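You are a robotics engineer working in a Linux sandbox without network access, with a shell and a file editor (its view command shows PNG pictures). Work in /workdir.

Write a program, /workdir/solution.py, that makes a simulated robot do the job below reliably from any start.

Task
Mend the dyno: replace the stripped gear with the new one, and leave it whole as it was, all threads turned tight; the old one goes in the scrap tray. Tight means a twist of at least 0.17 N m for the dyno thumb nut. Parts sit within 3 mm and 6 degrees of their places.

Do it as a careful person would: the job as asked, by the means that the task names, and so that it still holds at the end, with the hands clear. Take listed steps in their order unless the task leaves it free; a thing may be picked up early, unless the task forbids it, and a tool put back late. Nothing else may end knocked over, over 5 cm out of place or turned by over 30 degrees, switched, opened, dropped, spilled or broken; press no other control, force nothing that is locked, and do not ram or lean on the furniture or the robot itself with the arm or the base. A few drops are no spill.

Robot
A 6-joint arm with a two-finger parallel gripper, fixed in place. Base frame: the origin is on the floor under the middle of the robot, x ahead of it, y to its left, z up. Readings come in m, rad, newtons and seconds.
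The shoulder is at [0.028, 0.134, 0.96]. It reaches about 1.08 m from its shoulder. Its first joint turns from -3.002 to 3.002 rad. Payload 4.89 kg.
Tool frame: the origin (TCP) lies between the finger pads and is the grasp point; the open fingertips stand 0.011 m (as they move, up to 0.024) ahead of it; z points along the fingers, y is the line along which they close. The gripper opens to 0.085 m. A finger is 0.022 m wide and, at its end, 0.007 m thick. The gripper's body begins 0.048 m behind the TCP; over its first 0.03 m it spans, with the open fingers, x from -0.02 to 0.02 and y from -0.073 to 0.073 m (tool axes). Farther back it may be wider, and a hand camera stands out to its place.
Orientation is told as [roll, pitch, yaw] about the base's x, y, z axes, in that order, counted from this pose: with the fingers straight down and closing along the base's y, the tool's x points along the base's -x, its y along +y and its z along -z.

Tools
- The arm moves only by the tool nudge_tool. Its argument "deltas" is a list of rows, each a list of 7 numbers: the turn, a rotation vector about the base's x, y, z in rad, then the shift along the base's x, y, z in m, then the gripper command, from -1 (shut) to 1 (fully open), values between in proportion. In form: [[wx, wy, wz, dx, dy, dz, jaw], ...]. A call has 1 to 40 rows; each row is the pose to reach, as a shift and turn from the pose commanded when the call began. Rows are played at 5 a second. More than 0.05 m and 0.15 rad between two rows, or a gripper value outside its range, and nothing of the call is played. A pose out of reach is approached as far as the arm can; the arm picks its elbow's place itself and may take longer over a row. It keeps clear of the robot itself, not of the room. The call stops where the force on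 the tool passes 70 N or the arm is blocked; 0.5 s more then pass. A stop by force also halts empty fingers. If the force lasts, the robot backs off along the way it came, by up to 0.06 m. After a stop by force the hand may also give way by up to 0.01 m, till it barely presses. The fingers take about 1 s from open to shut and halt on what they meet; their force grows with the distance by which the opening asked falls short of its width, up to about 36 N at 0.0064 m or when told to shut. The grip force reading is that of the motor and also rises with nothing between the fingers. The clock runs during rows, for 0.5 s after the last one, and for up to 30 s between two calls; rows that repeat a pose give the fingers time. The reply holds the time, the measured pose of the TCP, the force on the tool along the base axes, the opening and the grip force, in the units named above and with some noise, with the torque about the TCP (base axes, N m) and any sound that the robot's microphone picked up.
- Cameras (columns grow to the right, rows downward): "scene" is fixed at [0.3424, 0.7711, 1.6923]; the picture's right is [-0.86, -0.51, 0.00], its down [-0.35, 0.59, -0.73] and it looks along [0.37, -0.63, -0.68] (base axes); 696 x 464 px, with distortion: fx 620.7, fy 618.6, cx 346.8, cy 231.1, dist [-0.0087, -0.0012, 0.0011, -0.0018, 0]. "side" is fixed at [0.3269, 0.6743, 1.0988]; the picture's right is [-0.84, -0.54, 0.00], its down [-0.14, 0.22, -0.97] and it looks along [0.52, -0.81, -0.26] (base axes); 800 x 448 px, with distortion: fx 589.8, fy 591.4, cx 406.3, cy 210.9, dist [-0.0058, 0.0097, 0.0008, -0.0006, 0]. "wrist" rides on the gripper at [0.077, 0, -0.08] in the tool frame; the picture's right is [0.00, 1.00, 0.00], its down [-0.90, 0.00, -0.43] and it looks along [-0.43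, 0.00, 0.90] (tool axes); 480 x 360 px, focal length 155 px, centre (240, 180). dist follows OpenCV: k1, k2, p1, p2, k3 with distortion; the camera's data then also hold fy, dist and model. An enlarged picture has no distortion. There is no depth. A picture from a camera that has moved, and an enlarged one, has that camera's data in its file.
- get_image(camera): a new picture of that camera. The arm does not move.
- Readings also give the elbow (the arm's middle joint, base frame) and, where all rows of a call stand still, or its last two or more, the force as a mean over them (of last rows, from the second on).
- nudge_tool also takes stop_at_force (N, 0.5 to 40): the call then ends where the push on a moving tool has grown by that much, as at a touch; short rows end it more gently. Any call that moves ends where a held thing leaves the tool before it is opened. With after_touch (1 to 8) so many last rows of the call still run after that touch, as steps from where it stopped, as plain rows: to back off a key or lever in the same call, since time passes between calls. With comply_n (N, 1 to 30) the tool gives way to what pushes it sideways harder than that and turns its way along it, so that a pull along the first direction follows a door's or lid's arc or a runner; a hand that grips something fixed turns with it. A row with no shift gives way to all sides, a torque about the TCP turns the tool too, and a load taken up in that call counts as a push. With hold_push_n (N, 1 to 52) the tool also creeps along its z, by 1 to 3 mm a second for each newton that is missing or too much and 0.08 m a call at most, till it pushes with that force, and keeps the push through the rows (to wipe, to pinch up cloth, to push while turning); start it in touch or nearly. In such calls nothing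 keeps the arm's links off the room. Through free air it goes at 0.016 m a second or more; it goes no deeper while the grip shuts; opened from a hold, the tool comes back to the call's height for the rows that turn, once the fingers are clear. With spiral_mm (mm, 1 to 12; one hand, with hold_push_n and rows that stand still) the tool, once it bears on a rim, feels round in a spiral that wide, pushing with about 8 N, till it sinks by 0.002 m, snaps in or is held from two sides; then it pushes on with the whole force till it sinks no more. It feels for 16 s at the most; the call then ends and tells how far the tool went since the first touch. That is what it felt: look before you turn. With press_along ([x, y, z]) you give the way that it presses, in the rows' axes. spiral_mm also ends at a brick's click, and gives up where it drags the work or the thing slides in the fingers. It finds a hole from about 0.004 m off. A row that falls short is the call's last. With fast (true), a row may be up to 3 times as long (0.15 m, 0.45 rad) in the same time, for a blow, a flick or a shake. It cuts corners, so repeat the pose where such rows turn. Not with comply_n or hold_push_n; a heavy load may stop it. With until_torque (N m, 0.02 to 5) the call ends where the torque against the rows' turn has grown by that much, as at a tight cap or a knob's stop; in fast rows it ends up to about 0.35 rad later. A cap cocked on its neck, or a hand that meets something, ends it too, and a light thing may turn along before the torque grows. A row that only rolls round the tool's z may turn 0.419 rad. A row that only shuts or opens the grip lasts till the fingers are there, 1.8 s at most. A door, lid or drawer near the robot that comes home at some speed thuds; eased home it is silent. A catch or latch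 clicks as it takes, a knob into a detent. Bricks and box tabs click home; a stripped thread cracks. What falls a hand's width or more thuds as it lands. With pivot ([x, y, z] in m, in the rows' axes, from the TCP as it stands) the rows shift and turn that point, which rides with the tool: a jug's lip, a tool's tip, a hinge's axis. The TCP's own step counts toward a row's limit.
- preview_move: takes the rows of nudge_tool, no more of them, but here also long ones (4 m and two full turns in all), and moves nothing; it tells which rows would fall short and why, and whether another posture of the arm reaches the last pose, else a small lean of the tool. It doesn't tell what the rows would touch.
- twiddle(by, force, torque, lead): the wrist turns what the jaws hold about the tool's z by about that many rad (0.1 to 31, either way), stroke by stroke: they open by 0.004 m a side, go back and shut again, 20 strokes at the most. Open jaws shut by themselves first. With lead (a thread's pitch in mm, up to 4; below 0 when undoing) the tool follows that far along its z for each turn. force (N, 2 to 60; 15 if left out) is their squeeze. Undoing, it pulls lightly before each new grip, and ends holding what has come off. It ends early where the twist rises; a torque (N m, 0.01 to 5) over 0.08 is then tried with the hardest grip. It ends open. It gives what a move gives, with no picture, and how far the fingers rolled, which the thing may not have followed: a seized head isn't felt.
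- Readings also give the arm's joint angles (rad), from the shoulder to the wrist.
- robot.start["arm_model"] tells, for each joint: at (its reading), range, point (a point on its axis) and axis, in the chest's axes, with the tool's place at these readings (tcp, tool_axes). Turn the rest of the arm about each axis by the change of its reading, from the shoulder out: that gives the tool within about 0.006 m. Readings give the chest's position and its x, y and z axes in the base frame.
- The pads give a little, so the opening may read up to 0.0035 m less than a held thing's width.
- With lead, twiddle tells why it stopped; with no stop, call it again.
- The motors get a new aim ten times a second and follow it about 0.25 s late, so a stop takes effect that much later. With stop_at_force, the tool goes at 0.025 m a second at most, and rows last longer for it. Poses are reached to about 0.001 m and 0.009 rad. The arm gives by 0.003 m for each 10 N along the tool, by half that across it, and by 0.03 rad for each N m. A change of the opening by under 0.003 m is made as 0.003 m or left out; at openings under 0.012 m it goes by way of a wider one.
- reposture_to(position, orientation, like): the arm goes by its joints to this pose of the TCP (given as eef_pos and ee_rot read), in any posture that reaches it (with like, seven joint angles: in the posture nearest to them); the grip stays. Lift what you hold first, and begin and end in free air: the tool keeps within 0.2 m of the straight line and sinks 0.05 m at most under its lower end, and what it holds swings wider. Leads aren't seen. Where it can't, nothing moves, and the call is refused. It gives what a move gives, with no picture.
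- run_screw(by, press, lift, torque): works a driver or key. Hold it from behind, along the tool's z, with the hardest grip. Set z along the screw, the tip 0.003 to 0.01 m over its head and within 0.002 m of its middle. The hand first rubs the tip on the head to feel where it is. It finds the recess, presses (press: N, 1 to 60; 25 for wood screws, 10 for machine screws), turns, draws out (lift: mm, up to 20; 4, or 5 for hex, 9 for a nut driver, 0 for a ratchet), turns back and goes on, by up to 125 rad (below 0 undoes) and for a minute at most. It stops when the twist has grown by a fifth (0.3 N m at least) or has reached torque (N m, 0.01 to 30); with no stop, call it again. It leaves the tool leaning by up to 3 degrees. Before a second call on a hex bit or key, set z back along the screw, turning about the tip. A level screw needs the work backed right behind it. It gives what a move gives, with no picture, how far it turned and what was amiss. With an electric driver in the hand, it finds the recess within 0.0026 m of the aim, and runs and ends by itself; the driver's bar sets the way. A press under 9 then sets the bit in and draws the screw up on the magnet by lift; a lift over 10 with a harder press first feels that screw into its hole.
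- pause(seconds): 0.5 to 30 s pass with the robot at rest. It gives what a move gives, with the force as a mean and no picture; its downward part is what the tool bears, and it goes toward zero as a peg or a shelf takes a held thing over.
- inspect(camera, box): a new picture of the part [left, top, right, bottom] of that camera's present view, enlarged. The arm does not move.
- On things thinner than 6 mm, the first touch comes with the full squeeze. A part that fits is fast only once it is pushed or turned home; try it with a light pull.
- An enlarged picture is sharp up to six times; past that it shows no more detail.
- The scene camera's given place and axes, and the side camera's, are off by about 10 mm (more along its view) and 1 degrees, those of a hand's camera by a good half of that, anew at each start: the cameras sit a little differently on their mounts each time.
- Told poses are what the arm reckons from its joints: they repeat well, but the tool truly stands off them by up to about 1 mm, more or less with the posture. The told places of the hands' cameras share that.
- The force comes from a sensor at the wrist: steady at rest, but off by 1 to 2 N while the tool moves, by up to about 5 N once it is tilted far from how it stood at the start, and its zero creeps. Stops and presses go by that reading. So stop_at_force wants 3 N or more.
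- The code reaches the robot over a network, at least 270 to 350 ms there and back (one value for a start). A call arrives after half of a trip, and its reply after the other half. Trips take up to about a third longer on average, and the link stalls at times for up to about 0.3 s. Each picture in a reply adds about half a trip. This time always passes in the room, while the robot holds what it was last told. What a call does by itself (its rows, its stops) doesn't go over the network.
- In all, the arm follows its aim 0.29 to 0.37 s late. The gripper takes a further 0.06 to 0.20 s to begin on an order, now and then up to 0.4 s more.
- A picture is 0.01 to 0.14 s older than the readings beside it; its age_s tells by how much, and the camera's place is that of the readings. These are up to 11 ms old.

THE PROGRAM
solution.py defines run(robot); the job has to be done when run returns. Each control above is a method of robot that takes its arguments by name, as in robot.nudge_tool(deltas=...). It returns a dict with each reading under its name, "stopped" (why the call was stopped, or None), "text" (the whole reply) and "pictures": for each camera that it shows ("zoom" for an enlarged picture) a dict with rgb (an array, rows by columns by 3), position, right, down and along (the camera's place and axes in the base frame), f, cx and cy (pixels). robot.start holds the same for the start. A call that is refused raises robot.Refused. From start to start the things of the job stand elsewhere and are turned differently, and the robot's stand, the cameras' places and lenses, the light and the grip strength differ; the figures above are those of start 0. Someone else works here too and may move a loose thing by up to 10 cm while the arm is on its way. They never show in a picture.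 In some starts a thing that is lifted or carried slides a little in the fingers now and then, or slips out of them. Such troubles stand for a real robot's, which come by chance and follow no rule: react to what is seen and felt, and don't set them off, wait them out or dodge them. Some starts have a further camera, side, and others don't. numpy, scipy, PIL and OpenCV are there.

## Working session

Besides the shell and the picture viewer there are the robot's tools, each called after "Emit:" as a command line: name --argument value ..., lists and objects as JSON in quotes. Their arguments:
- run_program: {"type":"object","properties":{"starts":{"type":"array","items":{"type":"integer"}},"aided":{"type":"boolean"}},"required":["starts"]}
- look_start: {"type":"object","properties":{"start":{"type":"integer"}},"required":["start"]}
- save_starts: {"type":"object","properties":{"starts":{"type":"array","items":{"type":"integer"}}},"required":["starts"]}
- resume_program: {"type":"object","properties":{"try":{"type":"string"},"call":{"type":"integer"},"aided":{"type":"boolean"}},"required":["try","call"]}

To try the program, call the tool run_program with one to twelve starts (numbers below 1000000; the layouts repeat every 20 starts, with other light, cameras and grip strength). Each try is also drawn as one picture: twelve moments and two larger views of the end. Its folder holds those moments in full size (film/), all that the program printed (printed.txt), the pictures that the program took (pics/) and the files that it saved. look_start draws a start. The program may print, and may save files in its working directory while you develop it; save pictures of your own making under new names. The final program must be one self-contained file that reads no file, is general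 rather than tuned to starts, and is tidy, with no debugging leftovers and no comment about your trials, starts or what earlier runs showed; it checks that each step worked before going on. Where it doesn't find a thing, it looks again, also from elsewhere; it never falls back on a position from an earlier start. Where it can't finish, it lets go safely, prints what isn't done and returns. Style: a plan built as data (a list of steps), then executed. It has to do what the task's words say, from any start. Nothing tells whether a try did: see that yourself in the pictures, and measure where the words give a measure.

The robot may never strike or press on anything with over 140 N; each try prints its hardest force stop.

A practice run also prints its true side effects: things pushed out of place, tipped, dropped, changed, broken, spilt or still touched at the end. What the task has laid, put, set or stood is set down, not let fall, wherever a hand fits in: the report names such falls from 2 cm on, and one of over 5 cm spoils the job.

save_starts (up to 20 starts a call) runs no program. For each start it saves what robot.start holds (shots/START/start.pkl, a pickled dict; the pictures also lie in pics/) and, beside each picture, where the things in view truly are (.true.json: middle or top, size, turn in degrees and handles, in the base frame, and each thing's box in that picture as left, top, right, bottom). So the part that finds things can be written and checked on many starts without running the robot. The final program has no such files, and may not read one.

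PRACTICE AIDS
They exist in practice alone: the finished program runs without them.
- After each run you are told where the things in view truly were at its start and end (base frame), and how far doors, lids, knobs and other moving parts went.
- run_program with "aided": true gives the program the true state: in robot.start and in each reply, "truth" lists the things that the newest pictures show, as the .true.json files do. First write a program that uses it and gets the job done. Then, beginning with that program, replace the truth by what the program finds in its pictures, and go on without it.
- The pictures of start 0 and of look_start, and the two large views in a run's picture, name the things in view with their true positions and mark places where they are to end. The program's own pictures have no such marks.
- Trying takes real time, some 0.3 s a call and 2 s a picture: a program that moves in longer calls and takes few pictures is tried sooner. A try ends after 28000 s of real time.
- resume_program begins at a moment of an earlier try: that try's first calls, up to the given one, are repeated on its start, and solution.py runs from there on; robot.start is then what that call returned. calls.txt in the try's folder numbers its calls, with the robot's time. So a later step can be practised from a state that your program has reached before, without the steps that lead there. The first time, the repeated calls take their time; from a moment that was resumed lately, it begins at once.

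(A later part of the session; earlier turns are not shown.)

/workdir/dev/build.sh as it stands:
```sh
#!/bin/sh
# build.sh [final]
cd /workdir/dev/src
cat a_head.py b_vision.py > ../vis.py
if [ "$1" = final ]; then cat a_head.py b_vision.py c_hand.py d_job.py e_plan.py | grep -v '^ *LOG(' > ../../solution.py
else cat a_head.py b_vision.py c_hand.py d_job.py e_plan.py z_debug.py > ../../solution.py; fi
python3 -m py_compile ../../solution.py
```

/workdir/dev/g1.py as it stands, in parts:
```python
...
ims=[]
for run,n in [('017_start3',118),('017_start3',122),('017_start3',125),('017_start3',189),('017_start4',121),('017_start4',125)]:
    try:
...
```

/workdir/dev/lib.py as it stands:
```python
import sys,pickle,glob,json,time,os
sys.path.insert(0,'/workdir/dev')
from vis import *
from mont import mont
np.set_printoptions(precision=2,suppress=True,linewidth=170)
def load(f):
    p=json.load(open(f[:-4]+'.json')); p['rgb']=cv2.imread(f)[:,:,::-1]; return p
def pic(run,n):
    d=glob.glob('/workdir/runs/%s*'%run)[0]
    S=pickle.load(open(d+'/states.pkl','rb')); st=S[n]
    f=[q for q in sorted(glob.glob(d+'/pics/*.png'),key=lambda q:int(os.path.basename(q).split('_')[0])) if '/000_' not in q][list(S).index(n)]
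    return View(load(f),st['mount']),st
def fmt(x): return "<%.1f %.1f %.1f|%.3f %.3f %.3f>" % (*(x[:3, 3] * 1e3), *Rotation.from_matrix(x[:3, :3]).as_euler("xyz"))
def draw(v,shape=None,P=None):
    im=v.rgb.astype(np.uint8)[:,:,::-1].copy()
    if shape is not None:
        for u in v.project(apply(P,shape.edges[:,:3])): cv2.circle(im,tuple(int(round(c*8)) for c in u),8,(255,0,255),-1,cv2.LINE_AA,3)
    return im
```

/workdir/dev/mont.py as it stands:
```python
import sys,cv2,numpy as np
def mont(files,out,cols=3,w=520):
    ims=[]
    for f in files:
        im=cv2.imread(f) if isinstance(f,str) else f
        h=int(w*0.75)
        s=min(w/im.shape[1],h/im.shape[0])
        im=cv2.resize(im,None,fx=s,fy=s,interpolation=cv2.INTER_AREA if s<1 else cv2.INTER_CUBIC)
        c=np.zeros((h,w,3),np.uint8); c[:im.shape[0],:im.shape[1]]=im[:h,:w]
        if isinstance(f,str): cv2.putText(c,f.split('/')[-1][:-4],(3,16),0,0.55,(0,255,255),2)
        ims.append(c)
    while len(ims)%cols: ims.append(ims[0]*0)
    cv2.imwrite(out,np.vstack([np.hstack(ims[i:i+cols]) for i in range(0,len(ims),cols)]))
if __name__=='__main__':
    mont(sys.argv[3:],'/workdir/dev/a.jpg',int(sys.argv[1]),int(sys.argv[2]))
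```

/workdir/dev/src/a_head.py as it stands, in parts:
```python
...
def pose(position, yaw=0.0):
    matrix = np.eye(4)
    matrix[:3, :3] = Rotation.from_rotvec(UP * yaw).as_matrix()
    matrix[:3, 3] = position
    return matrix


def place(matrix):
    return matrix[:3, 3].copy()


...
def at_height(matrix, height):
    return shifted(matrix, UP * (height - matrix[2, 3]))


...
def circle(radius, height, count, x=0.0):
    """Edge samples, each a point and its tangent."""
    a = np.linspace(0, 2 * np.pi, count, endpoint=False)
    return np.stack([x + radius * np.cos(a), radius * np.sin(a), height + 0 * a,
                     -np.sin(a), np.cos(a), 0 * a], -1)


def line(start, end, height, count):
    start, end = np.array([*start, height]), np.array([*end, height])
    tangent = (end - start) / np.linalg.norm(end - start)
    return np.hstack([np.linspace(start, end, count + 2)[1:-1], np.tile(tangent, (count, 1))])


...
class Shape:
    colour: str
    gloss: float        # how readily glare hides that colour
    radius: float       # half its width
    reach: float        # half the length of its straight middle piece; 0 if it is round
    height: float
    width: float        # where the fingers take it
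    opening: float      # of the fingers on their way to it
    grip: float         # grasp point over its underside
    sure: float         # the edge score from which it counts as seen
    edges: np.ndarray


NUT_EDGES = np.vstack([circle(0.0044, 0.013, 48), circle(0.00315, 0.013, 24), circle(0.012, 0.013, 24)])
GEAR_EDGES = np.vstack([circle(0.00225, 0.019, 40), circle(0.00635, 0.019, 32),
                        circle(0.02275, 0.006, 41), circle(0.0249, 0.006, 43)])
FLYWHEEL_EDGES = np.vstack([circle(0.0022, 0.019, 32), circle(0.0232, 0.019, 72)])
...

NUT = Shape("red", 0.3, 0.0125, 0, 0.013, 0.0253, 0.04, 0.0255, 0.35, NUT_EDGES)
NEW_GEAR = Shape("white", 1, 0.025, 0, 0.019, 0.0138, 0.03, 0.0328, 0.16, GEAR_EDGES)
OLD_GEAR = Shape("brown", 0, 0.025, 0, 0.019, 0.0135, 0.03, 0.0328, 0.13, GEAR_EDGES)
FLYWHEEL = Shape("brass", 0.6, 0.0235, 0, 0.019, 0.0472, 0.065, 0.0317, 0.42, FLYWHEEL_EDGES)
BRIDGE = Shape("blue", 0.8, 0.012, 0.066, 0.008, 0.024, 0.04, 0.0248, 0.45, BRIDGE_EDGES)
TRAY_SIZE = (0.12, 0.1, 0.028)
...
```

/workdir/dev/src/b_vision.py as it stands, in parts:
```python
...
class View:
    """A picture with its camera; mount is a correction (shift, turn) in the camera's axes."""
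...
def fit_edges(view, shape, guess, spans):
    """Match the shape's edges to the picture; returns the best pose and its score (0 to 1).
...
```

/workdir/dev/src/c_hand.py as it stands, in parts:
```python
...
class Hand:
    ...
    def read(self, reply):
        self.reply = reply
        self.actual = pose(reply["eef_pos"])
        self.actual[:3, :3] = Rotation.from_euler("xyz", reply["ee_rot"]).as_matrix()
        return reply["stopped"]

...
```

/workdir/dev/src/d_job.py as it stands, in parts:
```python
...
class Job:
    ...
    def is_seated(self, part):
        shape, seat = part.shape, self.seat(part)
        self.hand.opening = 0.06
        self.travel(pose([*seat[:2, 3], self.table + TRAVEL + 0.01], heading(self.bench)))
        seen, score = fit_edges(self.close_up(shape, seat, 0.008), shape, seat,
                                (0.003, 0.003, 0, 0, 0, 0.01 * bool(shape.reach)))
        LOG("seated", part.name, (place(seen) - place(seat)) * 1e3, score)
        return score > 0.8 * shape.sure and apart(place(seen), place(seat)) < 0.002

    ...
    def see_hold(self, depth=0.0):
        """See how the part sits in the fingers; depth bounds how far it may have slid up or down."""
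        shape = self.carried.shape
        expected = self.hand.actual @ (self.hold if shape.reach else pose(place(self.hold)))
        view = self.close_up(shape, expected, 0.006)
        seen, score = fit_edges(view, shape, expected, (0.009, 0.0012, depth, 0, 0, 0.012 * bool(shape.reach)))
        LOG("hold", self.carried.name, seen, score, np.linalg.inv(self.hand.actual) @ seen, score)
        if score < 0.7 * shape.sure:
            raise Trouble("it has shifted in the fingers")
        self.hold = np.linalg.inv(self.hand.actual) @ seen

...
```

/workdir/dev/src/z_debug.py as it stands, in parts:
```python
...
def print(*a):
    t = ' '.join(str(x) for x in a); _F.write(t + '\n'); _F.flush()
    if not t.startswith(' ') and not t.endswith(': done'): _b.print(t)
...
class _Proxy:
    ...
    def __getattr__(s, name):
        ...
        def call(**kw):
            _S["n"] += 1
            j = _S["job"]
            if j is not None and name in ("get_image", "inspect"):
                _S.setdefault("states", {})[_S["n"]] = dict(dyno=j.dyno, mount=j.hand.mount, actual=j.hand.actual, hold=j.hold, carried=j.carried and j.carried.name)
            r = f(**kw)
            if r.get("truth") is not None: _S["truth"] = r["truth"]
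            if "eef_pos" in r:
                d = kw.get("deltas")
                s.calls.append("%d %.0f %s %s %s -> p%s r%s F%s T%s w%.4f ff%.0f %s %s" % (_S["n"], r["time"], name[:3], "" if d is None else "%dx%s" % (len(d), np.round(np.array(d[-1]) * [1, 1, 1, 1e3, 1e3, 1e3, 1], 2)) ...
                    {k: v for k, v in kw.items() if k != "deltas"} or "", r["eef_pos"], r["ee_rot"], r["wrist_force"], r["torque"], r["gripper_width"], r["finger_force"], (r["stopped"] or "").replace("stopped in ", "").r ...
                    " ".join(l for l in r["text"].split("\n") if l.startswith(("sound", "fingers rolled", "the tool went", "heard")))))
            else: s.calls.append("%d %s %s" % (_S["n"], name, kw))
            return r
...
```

View /workdir/dev/a.jpg

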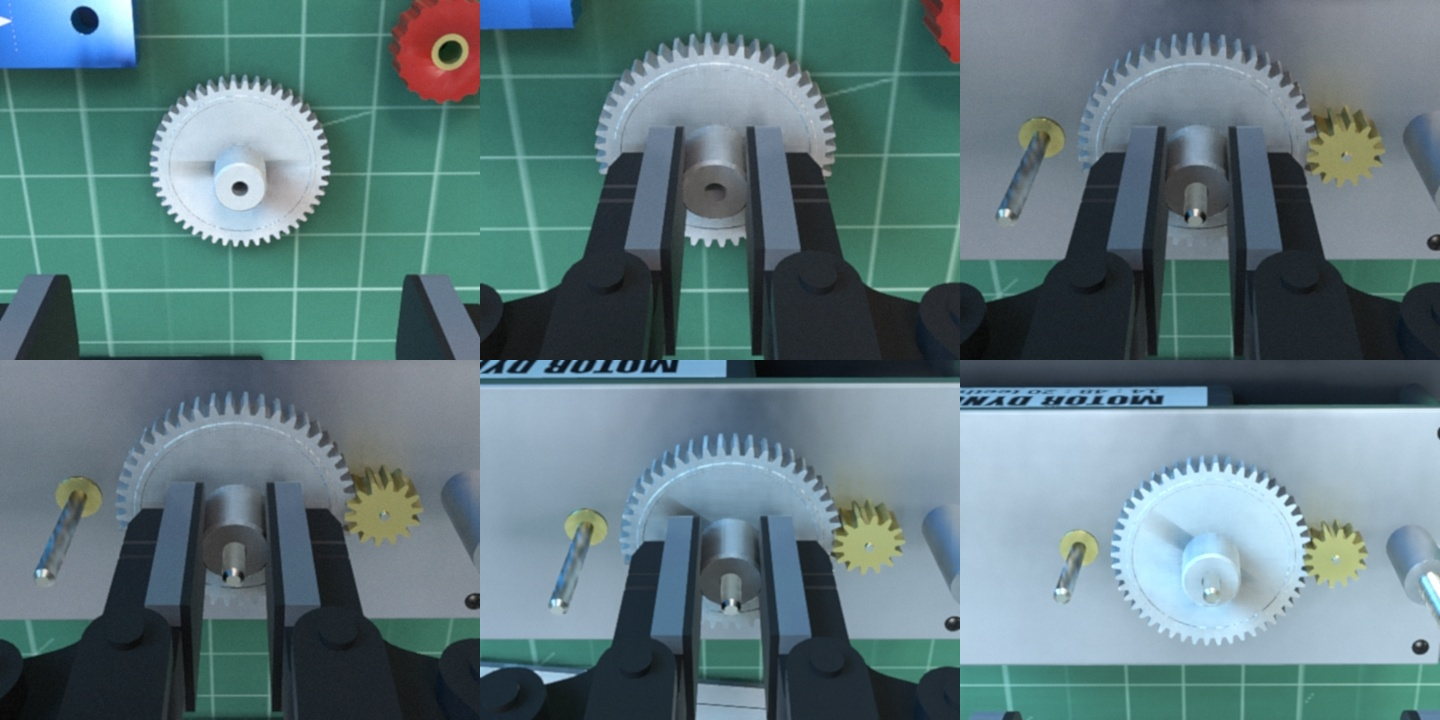

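```bash
cd /workdir && cat > dev/g2.py <<'E'
from lib import *
from dataclasses import replace
import re
def teeth(radius,height,count):
    e=circle(radius,height,count); return np.hstack([e[:,:3],e[:,[4,3,5]]*[1,-1,0]])
hole,hub=circle(0.00225,0.019,40),circle(0.00635,0.019,32)
M={'old':GEAR_EDGES,
 'A':np.vstack([hole,hub,teeth(.0231,.006,61),teeth(.0239,.006,67),teeth(.0246,.006,71)]),
 'B':np.vstack([hole,hub,teeth(.0233,.006,61),teeth(.0244,.006,67),circle(.022,.006,50),circle(.0206,.006,50)]),
 'C':np.vstack([hole,hub,teeth(.0233,.006,53),teeth(.0244,.006,59)]),
}
cases=[]
for run,ns in [('017_start3',[125,146,164,189]),('017_start4',[121,125]),('017_start5',[121,125]),('017_start7',[121,142,152])]:
    for n in ns:
        v,st=pic(run,n)
        P=st['dyno']@pose([.014,0,.043])
        if st['carried']: P=at_height(P,(st['actual']@pose([0,0,-.033]))[2,3])
        cases.append((run[-1]+'/%d dyno'%n,v,P,st))
for run,ns in [('017_start3',[122,143,161,186]),('017_start4',[118]),('017_start5',[118]),('017_start7',[118,139])]:
    for n in ns:
        v,st=pic(run,n); cases.append((run[-1]+'/%d hand'%n,v,st['actual']@pose(place(st['hold'])),st))
for run in ['017_start3','017_start4','017_start5','017_start7']:
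    for l in open('/workdir/runs/%s/dbg.txt'%run):
        m=re.match(r' *#(\d+) locate white <(.*?)\|.*> (\S+)',l)
        if m and (float(m[3])>.15 or int(m[1])%5==0):
            v,st=pic(run,int(m[1])); cases.append((run[-1]+'/%s %s'%(m[1],'mat' if float(m[3])>.3 else 'FALSE'),v,pose(np.array(m[2].split(),float)/1e3),st))
for name,v,P,st in cases:
    out=[]
    for k,e in M.items():
        S=replace(NEW_GEAR,edges=e)
        sp=(0.009,0.0012,0.005*('dyno' in name),0,0,0) if st['carried'] else (.009,.009,0,0,0,0)
        Q,s=fit_edges(v,S,P,sp)
        out.append('%s %5.1f %5.1f %5.1f %.2f'%(k,*(place(Q)-place(P))*1e3,s))
    print('%-12s'%name,' | '.join(out))
E
python3 dev/g2.py
```

```text
3/125 dyno   old  -0.4  -0.3  -0.5 0.13 | A  -0.4  -0.3  -0.7 0.18 | B   0.1  -0.3  -1.3 0.15 | C  -0.5  -0.3  -0.5 0.21
3/146 dyno   old   4.7  -0.7  -7.4 0.12 | A  -0.4  -0.6  -0.4 0.21 | B   0.2  -0.7  -1.2 0.16 | C  -0.2  -0.6  -0.6 0.22
3/164 dyno   old  -0.3  -0.3   0.3 0.13 | A  -0.2  -0.3   0.0 0.20 | B   0.3  -0.4  -0.7 0.16 | C  -0.2  -0.3   0.0 0.23
3/189 dyno   old  -0.4  -0.6  -0.0 0.12 | A  -0.6  -0.3   0.0 0.19 | B   0.2  -0.6  -1.0 0.15 | C   0.0  -0.6  -0.8 0.22
4/121 dyno   old  -0.1   0.8   0.0 0.14 | A   0.1   0.8  -0.5 0.21 | B   0.4   0.8  -0.7 0.17 | C   0.1   0.8  -0.2 0.22
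4/125 dyno   old   0.2   0.4   0.0 0.09 | A  -0.5   0.9   0.0 0.23 | B   0.1   0.5   0.0 0.19 | C   0.1   0.5   0.0 0.22
5/121 dyno   old  -0.1   0.6  -1.2 0.13 | A  -0.3   0.6  -1.1 0.22 | B   0.0   0.6  -1.2 0.21 | C  -0.3   0.6  -1.0 0.28
5/125 dyno   old   3.5   0.4   0.0 0.12 | A  -0.5   0.5   0.0 0.24 | B  -0.8   0.2   0.0 0.19 | C  -0.4   0.5   0.0 0.26
7/121 dyno   old   0.1  -0.2   0.0 0.14 | A   0.0  -0.3   0.2 0.21 | B   0.1  -0.2   0.1 0.17 | C  -0.3  -0.2   0.6 0.24
7/142 dyno   old   0.1  -0.5   0.1 0.17 | A   0.1  -0.6   0.0 0.21 | B   0.5  -0.5  -0.6 0.18 | C   0.5  -0.5  -0.4 0.24
7/152 dyno   old   3.1  -0.6   0.0 0.12 | A  -0.3  -0.5   0.0 0.24 | B  -0.2  -0.5   0.0 0.21 | C  -0.2  -0.6   0.0 0.28
3/122 hand   old  -0.9  -0.5  -0.0 0.22 | A  -0.9  -0.4  -0.0 0.22 | B  -0.8  -0.6  -0.0 0.20 | C  -0.9  -0.6  -0.0 0.26
3/143 hand   old  -0.9  -0.4   0.0 0.22 | A  -0.8  -0.5   0.0 0.24 | B  -0.8  -0.5   0.0 0.21 | C  -0.9  -0.4   0.0 0.27
3/161 hand   old  -0.9  -0.4   0.0 0.22 | A  -0.8  -0.6   0.0 0.22 | B  -0.7  -0.6   0.0 0.19 | C  -0.8  -0.5   0.0 0.26
3/186 hand   old  -0.5  -0.6   0.0 0.21 | A  -0.4  -0.7   0.0 0.24 | B  -0.4  -0.7   0.0 0.19 | C  -0.4  -0.6   0.0 0.28
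4/118 hand   old  -0.6   0.9  -0.0 0.25 | A  -0.5   1.1  -0.0 0.24 | B  -0.6   1.0  -0.0 0.21 | C  -0.6   1.0  -0.0 0.29
5/118 hand   old  -0.6   0.5  -0.0 0.25 | A  -0.5   0.5  -0.0 0.26 | B  -0.4   0.6  -0.0 0.22 | C  -0.5   0.5  -0.0 0.32
7/118 hand   old   0.0  -1.0   0.0 0.26 | A   0.0  -1.0   0.0 0.28 | B   0.1  -1.1   0.0 0.23 | C   0.1  -1.1   0.0 0.35
7/139 hand   old  -0.3  -0.9  -0.0 0.25 | A  -0.3  -0.9  -0.0 0.26 | B  -0.2  -0.9  -0.0 0.22 | C  -0.3  -0.9  -0.0 0.32
3/116 mat    old  -0.3  -0.6   0.0 0.34 | A  -0.2  -0.6   0.0 0.33 | B  -0.2  -0.7   0.0 0.29 | C  -0.2  -0.6   0.0 0.40
3/118 mat    old  -0.4  -0.5   0.0 0.34 | A  -0.5  -0.6   0.0 0.32 | B  -0.5  -0.6   0.0 0.28 | C  -0.5  -0.6   0.0 0.37
3/137 mat    old  -0.5  -0.4   0.0 0.33 | A  -0.5  -0.3   0.0 0.31 | B  -0.6  -0.3   0.0 0.28 | C  -0.6  -0.4   0.0 0.39
3/139 mat    old  -0.5  -0.4   0.0 0.34 | A  -0.5  -0.5   0.0 0.31 | B  -0.6  -0.4   0.0 0.28 | C  -0.7  -0.5   0.0 0.38
3/155 mat    old  -0.4  -0.5   0.0 0.34 | A  -0.4  -0.5   0.0 0.30 | B  -0.5  -0.4   0.0 0.27 | C  -0.4  -0.4   0.0 0.37
3/157 mat    old  -0.5  -0.4   0.0 0.33 | A  -0.5  -0.6   0.0 0.29 | B  -0.5  -0.4   0.0 0.28 | C  -0.6  -0.4   0.0 0.36
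3/173 mat    old  -0.4  -0.5   0.0 0.34 | A  -0.4  -0.5   0.0 0.32 | B  -0.4  -0.2   0.0 0.28 | C  -0.4  -0.4   0.0 0.39
3/175 FALSE  old  -1.0  -4.8   0.0 0.11 | A -10.6   7.5   0.0 0.05 | B  -1.7  -4.7   0.0 0.06 | C  -8.6   9.1   0.0 0.05
3/180 mat    old  -0.6  -0.4   0.0 0.35 | A  -0.3  -0.6   0.0 0.27 | B  -0.6  -0.5   0.0 0.25 | C  -0.6  -0.5   0.0 0.33
3/182 mat    old  -0.5  -0.4   0.0 0.33 | A  -0.4  -0.6   0.0 0.31 | B  -0.4  -0.5   0.0 0.29 | C  -0.5  -0.4   0.0 0.38
4/112 mat    old  -0.1   0.3   0.0 0.34 | A  -0.1   0.3   0.0 0.26 | B  -0.0   0.3   0.0 0.25 | C  -0.0   0.1   0.0 0.32
4/114 mat    old  -0.3   0.5   0.0 0.32 | A  -0.2   0.6   0.0 0.25 | B  -0.4   0.6   0.0 0.23 | C  -0.3   0.6   0.0 0.31
4/130 FALSE  old  -0.3   1.9   0.0 0.10 | A -12.5   6.2   0.0 0.06 | B  -1.6   3.0   0.0 0.04 | C -13.2   5.3   0.0 0.06
4/142 FALSE  old  -0.3   0.2   0.0 0.23 | A  -0.4   0.2   0.0 0.13 | B  -0.5   0.2   0.0 0.11 | C  -0.4   0.2   0.0 0.20
4/149 FALSE  old  -0.7   0.9   0.0 0.18 | A  -9.6   8.9   0.0 0.06 | B   8.1  -0.9   0.0 0.08 | C  10.2  -8.4   0.0 0.08
4/157 FALSE  old  -0.2   0.3   0.0 0.25 | A  -0.4   0.2   0.0 0.11 | B  -0.5   0.2   0.0 0.11 | C  -0.4   0.3   0.0 0.18
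4/165 FALSE  old  -0.2   0.9   0.0 0.06 | A   9.5  -4.0   0.0 0.03 | B   1.2  -6.2   0.0 0.03 | C   9.3  -0.9   0.0 0.03
4/180 FALSE  old  -0.2   0.8   0.0 0.10 | A  12.5   1.6   0.0 0.18 | B   6.2  -9.1   0.0 0.06 | C  -5.8  -9.7   0.0 0.06
4/185 FALSE  old  -5.5  10.2   0.0 0.30 | A  -5.5  10.4   0.0 0.11 | B  -5.5  10.2   0.0 0.15 | C  -5.4  10.3   0.0 0.19
4/190 FALSE  old   2.6   1.6   0.0 0.06 | A   9.3  -3.6   0.0 0.03 | B  -7.5  -3.2   0.0 0.03 | C  10.1  -3.3   0.0 0.04
4/205 FALSE  old  -0.1   0.8   0.0 0.10 | A  10.3  -2.0   0.0 0.06 | B   6.3  -8.9   0.0 0.06 | C  -7.0  -6.6   0.0 0.07
4/210 FALSE  old  -5.3  10.3   0.0 0.31 | A  -9.9  -6.3   0.0 0.05 | B  -5.3  10.3   0.0 0.15 | C  -5.3  10.4   0.0 0.19
5/112 mat    old   0.1   0.2   0.0 0.36 | A  -0.1   0.1   0.0 0.30 | B   0.0   0.2   0.0 0.29 | C   0.0   0.3   0.0 0.39
5/114 mat    old   0.0   0.5   0.0 0.33 | A  -0.2   0.6   0.0 0.33 | B  -0.2   0.6   0.0 0.30 | C  -0.1   0.6   0.0 0.41
5/130 FALSE  old  -0.1  -2.1   0.0 0.11 | A  -7.2  -7.8   0.0 0.04 | B -10.0   1.0   0.0 0.05 | C   3.8   9.1   0.0 0.05
5/142 FALSE  old   0.1   0.1   0.0 0.23 | A   0.2   0.2   0.0 0.14 | B   0.2   0.2   0.0 0.12 | C   0.1   0.1   0.0 0.19
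5/150 FALSE  old  -0.0   1.6   0.0 0.15 | A   9.1   7.4   0.0 0.05 | B   9.0  -0.4   0.0 0.06 | C   9.0   8.0   0.0 0.06
5/162 FALSE  old   0.1   0.1   0.0 0.22 | A   0.1   0.1   0.0 0.13 | B   0.1   0.0   0.0 0.12 | C   0.1   0.1   0.0 0.19
5/170 FALSE  old   4.1   1.6   0.0 0.14 | A  10.1  -8.8   0.0 0.03 | B   9.0  -0.1   0.0 0.06 | C   8.4  -8.5   0.0 0.04
5/174 FALSE  old   0.0   0.4   0.0 0.26 | A  -0.2   0.5   0.0 0.14 | B  -0.2   0.5   0.0 0.12 | C  -0.1   0.5   0.0 0.21
5/185 FALSE  old  10.2  -4.0   0.0 0.24 | A  10.1  -4.2   0.0 0.15 | B  10.1  -4.0   0.0 0.13 | C  10.1  -4.1   0.0 0.22
5/186 FALSE  old   0.1   0.4   0.0 0.26 | A  -0.1   0.5   0.0 0.15 | B  -0.1   0.5   0.0 0.12 | C   0.0   0.4   0.0 0.22
5/194 FALSE  old   0.2   1.2   0.0 0.21 | A   0.2   1.3   0.0 0.11 | B   0.0   1.3   0.0 0.11 | C   0.1   1.3   0.0 0.17
7/112 mat    old   0.1  -0.4   0.0 0.38 | A   0.4  -0.4   0.0 0.27 | B   0.5  -0.4   0.0 0.26 | C   0.2  -0.4   0.0 0.35
7/114 mat    old   0.3  -0.8   0.0 0.35 | A   0.3  -1.0   0.0 0.37 | B   0.3  -0.9   0.0 0.32 | C   0.2  -1.0   0.0 0.43
7/133 mat    old   0.2  -0.6   0.0 0.34 | A   0.1  -0.6   0.0 0.36 | B   0.1  -0.5   0.0 0.32 | C   0.2  -0.5   0.0 0.42
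7/135 mat    old   0.1  -0.6   0.0 0.33 | A   0.1  -0.7   0.0 0.34 | B  -0.0  -0.6   0.0 0.30 | C   0.1  -0.7   0.0 0.41
7/157 FALSE  old   0.2  -0.8   0.0 0.25 | A   0.0  -0.8   0.0 0.14 | B   0.1  -0.8   0.0 0.12 | C   0.1  -0.8   0.0 0.21
7/164 FALSE  old   0.3  -0.3   0.0 0.20 | A   0.3   0.1   0.0 0.10 | B   0.3   0.1   0.0 0.10 | C   0.3   0.1   0.0 0.17
7/172 FALSE  old   0.1  -1.0   0.0 0.23 | A   0.1  -1.0   0.0 0.12 | B   0.1  -1.0   0.0 0.12 | C   0.1  -1.0   0.0 0.18
```

```bash
cd /workdir && python3 - <<'E'
import re
p='dev/src/a_head.py'; s=open(p).read()
s=s.replace('''def line(start, end, height, count):''','''def spokes(radius, height, count):
    """Like circle, for edges that run outward, as the flanks of teeth do."""
    points = circle(radius, height, count)[:, :3]
    return np.hstack([points, points * [1, 1, 0] / radius])


def line(start, end, height, count):''')
s=s.replace('''                        circle(0.02275, 0.006, 41), circle(0.0249, 0.006, 43)])''','''                        spokes(0.0233, 0.006, 53), spokes(0.0244, 0.006, 59)])''')
s=s.replace('''    sure: float         # the edge score from which it counts as seen
''','''    sure: float         # the edge score from which it counts as found,
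    faint: float        # and as seen where it is expected
''')
s=s.replace('0.0255, 0.35, NUT_EDGES','0.0255, 0.35, 0.27, NUT_EDGES').replace('0.0328, 0.16, GEAR','0.0328, 0.25, 0.14, GEAR').replace('0.0328, 0.13, GEAR','0.0328, 0.2, 0.12, GEAR').replace('0.0317, 0.42, FLY','0.0317, 0.42, 0.32, FLY').replace('0.0248, 0.45, BRI','0.0248, 0.45, 0.35, BRI')
open(p,'w').write(s)
p='dev/src/d_job.py'; s=open(p).read()
s=s.replace('score > 0.8 * shape.sure and','score > shape.faint and').replace('score < 0.7 * shape.sure','score < shape.faint')
open(p,'w').write(s)
p='dev/src/z_debug.py'; s=open(p).read()
s=s.replace('mount=j.hand.mount,','mount=j.hand.mount, offset=np.mean(j.hand.offsets, 0) if j.hand.offsets else 0.0,')
open(p,'w').write(s)
p='dev/lib.py'; s=open(p).read()
s=s.replace("View(load(f),st['mount'])","View(load(f),st['mount'],st.get('offset',0.0))")
open(p,'w').write(s)
E
dev/build.sh
```

```text
(no output)
```

Emit:
run_program --starts '[6,8,9,10,11,12,13,14,16,17,18,19]' --aided true

```text
start 6: the program ran to its end; ended at 1361 s after 239 calls; force stops 0; side effects: none; picture: runs/018_start6/film.png
truly, at the start (base frame, m): new gear middle [0.756, 0.211, 0.749], turned -87.0 degrees; brass flywheel middle [0.765, 0.025, 0.792], turned -90.0 degrees; bearing bridge middle [0.765, 0.045, 0.807], turned -90.0 degrees; dyno thumb nut middle [0.765, 0.11, 0.818], turned -90.0 degrees; dyno thumb nut middle [0.765, -0.02, 0.818], turned -90.0 degrees; stripped gear middle [0.765, 0.059, 0.792], turned -90.0 degrees; scrap tray inside top [0.687, -0.23, 0.744], turned -108.0 degrees; dyno leaflet middle [0.922, 0.049, 0.883], turned -92.0 degrees; scrap tray middle [0.687, -0.23, 0.754], turned -108.0 degrees
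truly, at the end (base frame, m): new gear middle [0.765, 0.059, 0.792], turned -88.0 degrees; brass flywheel middle [0.765, 0.025, 0.792], turned -90.0 degrees; bearing bridge middle [0.765, 0.045, 0.807], turned -90.0 degrees; dyno thumb nut middle [0.765, 0.11, 0.818], turned -119.0 degrees; dyno thumb nut middle [0.765, -0.02, 0.818], turned -120.0 degrees; stripped gear middle [0.688, -0.23, 0.753], turned -90.0 degrees; scrap tray inside top [0.687, -0.23, 0.744], turned -108.0 degrees; dyno leaflet middle [0.922, 0.049, 0.883], turned -92.0 degrees; scrap tray middle [0.687, -0.23, 0.754], turned -108.0 degrees
The dyno is mended.

start 8: the program ran to its end; ended at 803 s after 158 calls; force stops 0; side effects: none; picture: runs/018_start8/film.png
truly, at the start (base frame, m): new gear middle [0.793, 0.306, 0.749], turned 62.0 degrees; brass flywheel middle [0.765, 0.125, 0.792], turned -90.0 degrees; bearing bridge middle [0.765, 0.145, 0.807], turned -90.0 degrees; dyno thumb nut middle [0.765, 0.21, 0.818], turned -90.0 degrees; dyno thumb nut middle [0.765, 0.08, 0.818], turned -90.0 degrees; stripped gear middle [0.765, 0.159, 0.792], turned -90.0 degrees; scrap tray inside top [0.728, -0.194, 0.744], turned -79.0 degrees; dyno leaflet middle [0.939, 0.131, 0.883], turned -93.0 degrees
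truly, at the end (base frame, m): new gear middle [0.793, 0.306, 0.749], turned 62.0 degrees; brass flywheel middle [0.73, 0.337, 0.749], turned -90.0 degrees; bearing bridge middle [0.626, 0.145, 0.744], turned -90.0 degrees; dyno thumb nut middle [0.625, 0.277, 0.746], turned -91.0 degrees; dyno thumb nut middle [0.624, 0.013, 0.746], turned -90.0 degrees; stripped gear middle [0.675, 0.086, 0.749], turned -90.0 degrees; scrap tray inside top [0.728, -0.194, 0.744], turned -79.0 degrees; dyno leaflet middle [0.939, 0.131, 0.883], turned -93.0 degrees; scrap tray middle [0.728, -0.194, 0.754], turned -79.0 degrees
put the stripped gear in the scrap tray: it slipped out of the fingers
put the stripped gear in the scrap tray: the stripped gear is no longer where it was
put the stripped gear in the scrap tray: the stripped gear is no longer where it was
put the stripped gear in the scrap tray: the stripped gear is no longer where it was
put the stripped gear in the scrap tray: the stripped gear is no longer where it was
put the stripped gear in the scrap tray: the stripped gear is no longer where it was
Not done: put the stripped gear in the scrap tray; fit the new gear; fit the flywheel; fit the bridge; put on the first nut; tighten the first nut; put on the second nut; tighten the second nut; take the hand away

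start 9: the program ran to its end; ended at 1364 s after 243 calls; force stops 0; side effects: none; picture: runs/018_start9/film.png
truly, at the start (base frame, m): new gear middle [0.76, 0.308, 0.749], turned 71.0 degrees; brass flywheel middle [0.815, 0.075, 0.792], turned -90.0 degrees; bearing bridge middle [0.815, 0.095, 0.807], turned -90.0 degrees; dyno thumb nut middle [0.815, 0.16, 0.818], turned -90.0 degrees; dyno thumb nut middle [0.815, 0.03, 0.818], turned -90.0 degrees; stripped gear middle [0.815, 0.109, 0.792], turned -90.0 degrees; scrap tray inside top [0.929, -0.22, 0.744], turned -115.0 degrees
truly, at the end (base frame, m): new gear middle [0.815, 0.109, 0.792], turned 71.0 degrees; brass flywheel middle [0.815, 0.075, 0.792], turned -90.0 degrees; bearing bridge middle [0.815, 0.095, 0.807], turned -90.0 degrees; dyno thumb nut middle [0.815, 0.16, 0.818], turned -117.0 degrees; dyno thumb nut middle [0.815, 0.03, 0.818], turned -118.0 degrees; stripped gear middle [0.928, -0.219, 0.753], turned -90.0 degrees; scrap tray inside top [0.929, -0.22, 0.744], turned -115.0 degrees; dyno leaflet middle [0.989, 0.104, 0.883], turned -88.0 degrees
The dyno is mended.

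start 10: the program ran to its end; ended at 1361 s after 238 calls; force stops 0; side effects: none; picture: runs/018_start10/film.png
truly, at the start (base frame, m): new gear middle [0.776, 0.233, 0.749], turned -63.0 degrees; brass flywheel middle [0.765, 0.025, 0.792], turned -90.0 degrees; bearing bridge middle [0.765, 0.045, 0.807], turned -90.0 degrees; dyno thumb nut middle [0.765, 0.11, 0.818], turned -90.0 degrees; dyno thumb nut middle [0.765, -0.02, 0.818], turned -90.0 degrees; stripped gear middle [0.765, 0.059, 0.792], turned -90.0 degrees; scrap tray inside top [0.791, -0.276, 0.744], turned -72.0 degrees; dyno leaflet middle [0.916, 0.066, 0.883], turned -91.0 degrees
truly, at the end (base frame, m): new gear middle [0.765, 0.059, 0.792], turned -63.0 degrees; brass flywheel middle [0.765, 0.025, 0.792], turned -90.0 degrees; bearing bridge middle [0.765, 0.045, 0.807], turned -90.0 degrees; dyno thumb nut middle [0.765, 0.11, 0.818], turned -116.0 degrees; dyno thumb nut middle [0.765, -0.02, 0.818], turned -120.0 degrees; stripped gear middle [0.792, -0.276, 0.753], turned -90.0 degrees; scrap tray inside top [0.791, -0.276, 0.744], turned -72.0 degrees; dyno leaflet middle [0.916, 0.066, 0.883], turned -91.0 degrees; scrap tray middle [0.791, -0.276, 0.754], turned -72.0 degrees
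The dyno is mended.

start 11: the program ran to its end; ended at 1391 s after 260 calls; force stops 0; side effects: none; picture: runs/018_start11/film.png
truly, at the start (base frame, m): new gear middle [0.646, 0.258, 0.749], turned 65.0 degrees; brass flywheel middle [0.715, 0.075, 0.792], turned -90.0 degrees; bearing bridge middle [0.715, 0.095, 0.807], turned -90.0 degrees; dyno thumb nut middle [0.715, 0.16, 0.818], turned -90.0 degrees; dyno thumb nut middle [0.715, 0.03, 0.818], turned -90.0 degrees; stripped gear middle [0.715, 0.109, 0.792], turned -90.0 degrees; scrap tray inside top [0.648, -0.206, 0.744], turned -114.0 degrees; dyno leaflet middle [0.893, 0.01, 0.883], turned -86.0 degrees
truly, at the end (base frame, m): new gear middle [0.715, 0.109, 0.792], turned 65.0 degrees; brass flywheel middle [0.715, 0.075, 0.792], turned -90.0 degrees; bearing bridge middle [0.715, 0.095, 0.807], turned -90.0 degrees; dyno thumb nut middle [0.715, 0.16, 0.818], turned -120.0 degrees; dyno thumb nut middle [0.715, 0.03, 0.818], turned -119.0 degrees; stripped gear middle [0.65, -0.206, 0.753], turned -90.0 degrees; scrap tray inside top [0.648, -0.206, 0.744], turned -114.0 degrees; dyno leaflet middle [0.893, 0.01, 0.883], turned -86.0 degrees; scrap tray middle [0.648, -0.206, 0.754], turned -114.0 degrees
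take off the bridge: it slipped out of the fingers
The dyno is mended.

start 12: the program ran to its end; ended at 831 s after 202 calls; force stops 0; side effects: none; picture: runs/018_start12/film.png
truly, at the start (base frame, m): new gear middle [0.636, 0.153, 0.749], turned -49.0 degrees; brass flywheel middle [0.765, 0.125, 0.792], turned -90.0 degrees; bearing bridge middle [0.765, 0.145, 0.807], turned -90.0 degrees; dyno thumb nut middle [0.765, 0.21, 0.818], turned -90.0 degrees; dyno thumb nut middle [0.765, 0.08, 0.818], turned -90.0 degrees; stripped gear middle [0.765, 0.159, 0.792], turned -90.0 degrees; scrap tray inside top [0.844, -0.098, 0.744], turned -88.0 degrees
truly, at the end (base frame, m): new gear middle [0.636, 0.153, 0.749], turned -49.0 degrees; brass flywheel middle [0.745, 0.317, 0.749], turned -90.0 degrees; bearing bridge middle [0.718, -0.043, 0.744], turned -90.0 degrees; dyno thumb nut middle [0.625, 0.273, 0.746], turned -90.0 degrees; dyno thumb nut middle [0.625, 0.013, 0.746], turned -91.0 degrees; stripped gear middle [0.739, -0.097, 0.755], turned -90.0 degrees; scrap tray inside top [0.844, -0.098, 0.744], turned -88.0 degrees; scrap tray middle [0.844, -0.098, 0.754], turned -88.0 degrees; dyno leaflet middle [0.956, 0.201, 0.883], turned -90.0 degrees
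take off the flywheel: it slipped out of the fingers
take off the flywheel: it slipped out of the fingers
put the stripped gear in the scrap tray: it slipped out of the fingers
put the stripped gear in the scrap tray: the stripped gear is no longer where it was
put the stripped gear in the scrap tray: the stripped gear is no longer where it was
put the stripped gear in the scrap tray: the stripped gear is no longer where it was
put the stripped gear in the scrap tray: the stripped gear is no longer where it was
put the stripped gear in the scrap tray: the stripped gear is no longer where it was
Not done: put the stripped gear in the scrap tray; fit the new gear; fit the flywheel; fit the bridge; put on the first nut; tighten the first nut; put on the second nut; tighten the second nut; take the hand away

start 13: the program ran to its end; ended at 1354 s after 248 calls; force stops 0; side effects: none; picture: runs/018_start13/film.png
truly, at the start (base frame, m): new gear middle [0.599, 0.125, 0.749], turned 141.0 degrees; brass flywheel middle [0.715, 0.075, 0.792], turned -90.0 degrees; bearing bridge middle [0.715, 0.095, 0.807], turned -90.0 degrees; dyno thumb nut middle [0.715, 0.16, 0.818], turned -90.0 degrees; dyno thumb nut middle [0.715, 0.03, 0.818], turned -90.0 degrees; stripped gear middle [0.715, 0.109, 0.792], turned -90.0 degrees; scrap tray inside top [0.768, -0.231, 0.744], turned -102.0 degrees; dyno leaflet middle [0.894, 0.08, 0.883], turned -88.0 degrees
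truly, at the end (base frame, m): new gear middle [0.715, 0.109, 0.792], turned 139.0 degrees; brass flywheel middle [0.715, 0.074, 0.792], turned -90.0 degrees; bearing bridge middle [0.716, 0.094, 0.807], turned -90.0 degrees; dyno thumb nut middle [0.715, 0.16, 0.818], turned -119.0 degrees; dyno thumb nut middle [0.715, 0.03, 0.818], turned -117.0 degrees; stripped gear middle [0.768, -0.23, 0.753], turned -90.0 degrees; scrap tray inside top [0.768, -0.231, 0.744], turned -102.0 degrees; dyno leaflet middle [0.894, 0.08, 0.883], turned -88.0 degrees
The dyno is mended.

start 14: the program ran to its end; ended at 859 s after 235 calls; force stops 0; side effects: none; picture: runs/018_start14/film.png
truly, at the start (base frame, m): new gear middle [0.809, 0.308, 0.749], turned 83.0 degrees; brass flywheel middle [0.765, 0.075, 0.792], turned -90.0 degrees; bearing bridge middle [0.765, 0.095, 0.807], turned -90.0 degrees; dyno thumb nut middle [0.765, 0.16, 0.818], turned -90.0 degrees; dyno thumb nut middle [0.765, 0.03, 0.818], turned -90.0 degrees; stripped gear middle [0.765, 0.109, 0.792], turned -90.0 degrees; scrap tray inside top [0.686, -0.091, 0.744], turned -88.0 degrees
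truly, at the end (base frame, m): new gear middle [0.809, 0.308, 0.749], turned 83.0 degrees; brass flywheel middle [0.745, 0.267, 0.749], turned -90.0 degrees; bearing bridge middle [0.625, 0.095, 0.744], turned -90.0 degrees; dyno thumb nut middle [0.624, 0.223, 0.746], turned -91.0 degrees; dyno thumb nut middle [0.609, -0.021, 0.746], turned -91.0 degrees; stripped gear middle [0.687, -0.091, 0.753], turned -90.0 degrees; scrap tray inside top [0.686, -0.091, 0.744], turned -88.0 degrees; dyno leaflet middle [0.954, 0.128, 0.883], turned -91.0 degrees; scrap tray middle [0.686, -0.091, 0.754], turned -88.0 degrees
fit the new gear: the new gear is not to be seen
fit the new gear: the new gear is not to be seen
fit the new gear: the new gear is not to be seen
fit the new gear: the new gear is not to be seen
fit the new gear: the new gear is not to be seen
fit the new gear: the new gear is not to be seen
Not done: fit the new gear; fit the flywheel; fit the bridge; put on the first nut; tighten the first nut; put on the second nut; tighten the second nut; take the hand away

start 16: the program ran to its end; ended at 1325 s after 243 calls; force stops 0; side effects: none; picture: runs/018_start16/film.png
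truly, at the start (base frame, m): new gear middle [0.702, 0.207, 0.749], turned 91.0 degrees; brass flywheel middle [0.765, 0.025, 0.792], turned -90.0 degrees; bearing bridge middle [0.765, 0.045, 0.807], turned -90.0 degrees; dyno thumb nut middle [0.765, 0.11, 0.818], turned -90.0 degrees; dyno thumb nut middle [0.765, -0.02, 0.818], turned -90.0 degrees; stripped gear middle [0.765, 0.059, 0.792], turned -90.0 degrees; scrap tray inside top [0.663, -0.159, 0.744], turned -117.0 degrees; scrap tray middle [0.663, -0.159, 0.754], turned -117.0 degrees
truly, at the end (base frame, m): new gear middle [0.765, 0.059, 0.792], turned 91.0 degrees; brass flywheel middle [0.765, 0.025, 0.792], turned -90.0 degrees; bearing bridge middle [0.766, 0.045, 0.807], turned -90.0 degrees; dyno thumb nut middle [0.765, 0.11, 0.818], turned -116.0 degrees; dyno thumb nut middle [0.765, -0.02, 0.818], turned -119.0 degrees; stripped gear middle [0.664, -0.159, 0.753], turned -90.0 degrees; scrap tray inside top [0.663, -0.159, 0.744], turned -117.0 degrees; scrap tray middle [0.663, -0.159, 0.754], turned -117.0 degrees; dyno leaflet middle [0.958, -0.039, 0.883], turned -90.0 degrees
The dyno is mended.

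start 17: the program ran to its end; ended at 1326 s after 242 calls; force stops 0; side effects: none; picture: runs/018_start17/film.png
truly, at the start (base frame, m): new gear middle [0.707, 0.378, 0.749], turned 13.0 degrees; brass flywheel middle [0.665, 0.175, 0.792], turned -90.0 degrees; bearing bridge middle [0.665, 0.195, 0.807], turned -90.0 degrees; dyno thumb nut middle [0.665, 0.26, 0.818], turned -90.0 degrees; dyno thumb nut middle [0.665, 0.13, 0.818], turned -90.0 degrees; stripped gear middle [0.665, 0.209, 0.792], turned -90.0 degrees; scrap tray inside top [0.684, -0.022, 0.744], turned -57.0 degrees; dyno leaflet middle [0.861, 0.19, 0.883], turned -90.0 degrees
truly, at the end (base frame, m): new gear middle [0.665, 0.209, 0.792], turned 13.0 degrees; brass flywheel middle [0.665, 0.175, 0.792], turned -90.0 degrees; bearing bridge middle [0.665, 0.195, 0.807], turned -90.0 degrees; dyno thumb nut middle [0.665, 0.26, 0.818], turned -114.0 degrees; dyno thumb nut middle [0.665, 0.13, 0.818], turned -117.0 degrees; stripped gear middle [0.685, -0.023, 0.753], turned -90.0 degrees; scrap tray inside top [0.684, -0.022, 0.744], turned -57.0 degrees; dyno leaflet middle [0.861, 0.19, 0.883], turned -90.0 degrees; scrap tray middle [0.684, -0.022, 0.754], turned -57.0 degrees
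The dyno is mended.

start 18: the program ran to its end; ended at 1401 s after 246 calls; force stops 0; side effects: none; picture: runs/018_start18/film.png
truly, at the start (base frame, m): new gear middle [0.821, 0.235, 0.749], turned -6.0 degrees; brass flywheel middle [0.815, -0.025, 0.792], turned -90.0 degrees; bearing bridge middle [0.815, -0.005, 0.807], turned -90.0 degrees; dyno thumb nut middle [0.815, 0.06, 0.818], turned -90.0 degrees; dyno thumb nut middle [0.815, -0.07, 0.818], turned -90.0 degrees; stripped gear middle [0.815, 0.009, 0.792], turned -90.0 degrees; scrap tray inside top [0.809, -0.318, 0.744], turned -128.0 degrees
truly, at the end (base frame, m): new gear middle [0.815, 0.009, 0.792], turned -6.0 degrees; brass flywheel middle [0.815, -0.025, 0.792], turned -90.0 degrees; bearing bridge middle [0.815, -0.005, 0.807], turned -90.0 degrees; dyno thumb nut middle [0.815, 0.06, 0.818], turned -118.0 degrees; dyno thumb nut middle [0.815, -0.07, 0.818], turned -120.0 degrees; stripped gear middle [0.81, -0.318, 0.753], turned -90.0 degrees; scrap tray inside top [0.81, -0.318, 0.744], turned -128.0 degrees; dyno leaflet middle [1.012, 0.01, 0.883], turned -89.0 degrees; scrap tray middle [0.81, -0.318, 0.754], turned -128.0 degrees
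The dyno is mended.

start 19: the program ran to its end; ended at 1337 s after 238 calls; force stops 0; side effects: none; picture: runs/018_start19/film.png
truly, at the start (base frame, m): new gear middle [0.667, 0.3, 0.749], turned 10.0 degrees; brass flywheel middle [0.665, 0.125, 0.792], turned -90.0 degrees; bearing bridge middle [0.665, 0.145, 0.807], turned -90.0 degrees; dyno thumb nut middle [0.665, 0.21, 0.818], turned -90.0 degrees; dyno thumb nut middle [0.665, 0.08, 0.818], turned -90.0 degrees; stripped gear middle [0.665, 0.159, 0.792], turned -90.0 degrees; scrap tray inside top [0.613, -0.048, 0.744], turned -131.0 degrees; scrap tray middle [0.613, -0.048, 0.754], turned -131.0 degrees; dyno leaflet middle [0.822, 0.182, 0.883], turned -85.0 degrees
truly, at the end (base frame, m): new gear middle [0.665, 0.159, 0.792], turned 10.0 degrees; brass flywheel middle [0.665, 0.125, 0.792], turned -90.0 degrees; bearing bridge middle [0.666, 0.145, 0.807], turned -90.0 degrees; dyno thumb nut middle [0.665, 0.21, 0.818], turned -119.0 degrees; dyno thumb nut middle [0.665, 0.08, 0.818], turned -118.0 degrees; stripped gear middle [0.614, -0.048, 0.753], turned -90.0 degrees; scrap tray inside top [0.613, -0.048, 0.744], turned -131.0 degrees; dyno leaflet middle [0.822, 0.182, 0.883], turned -85.0 degrees; scrap tray middle [0.613, -0.048, 0.754], turned -131.0 degrees
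The dyno is mended.
```

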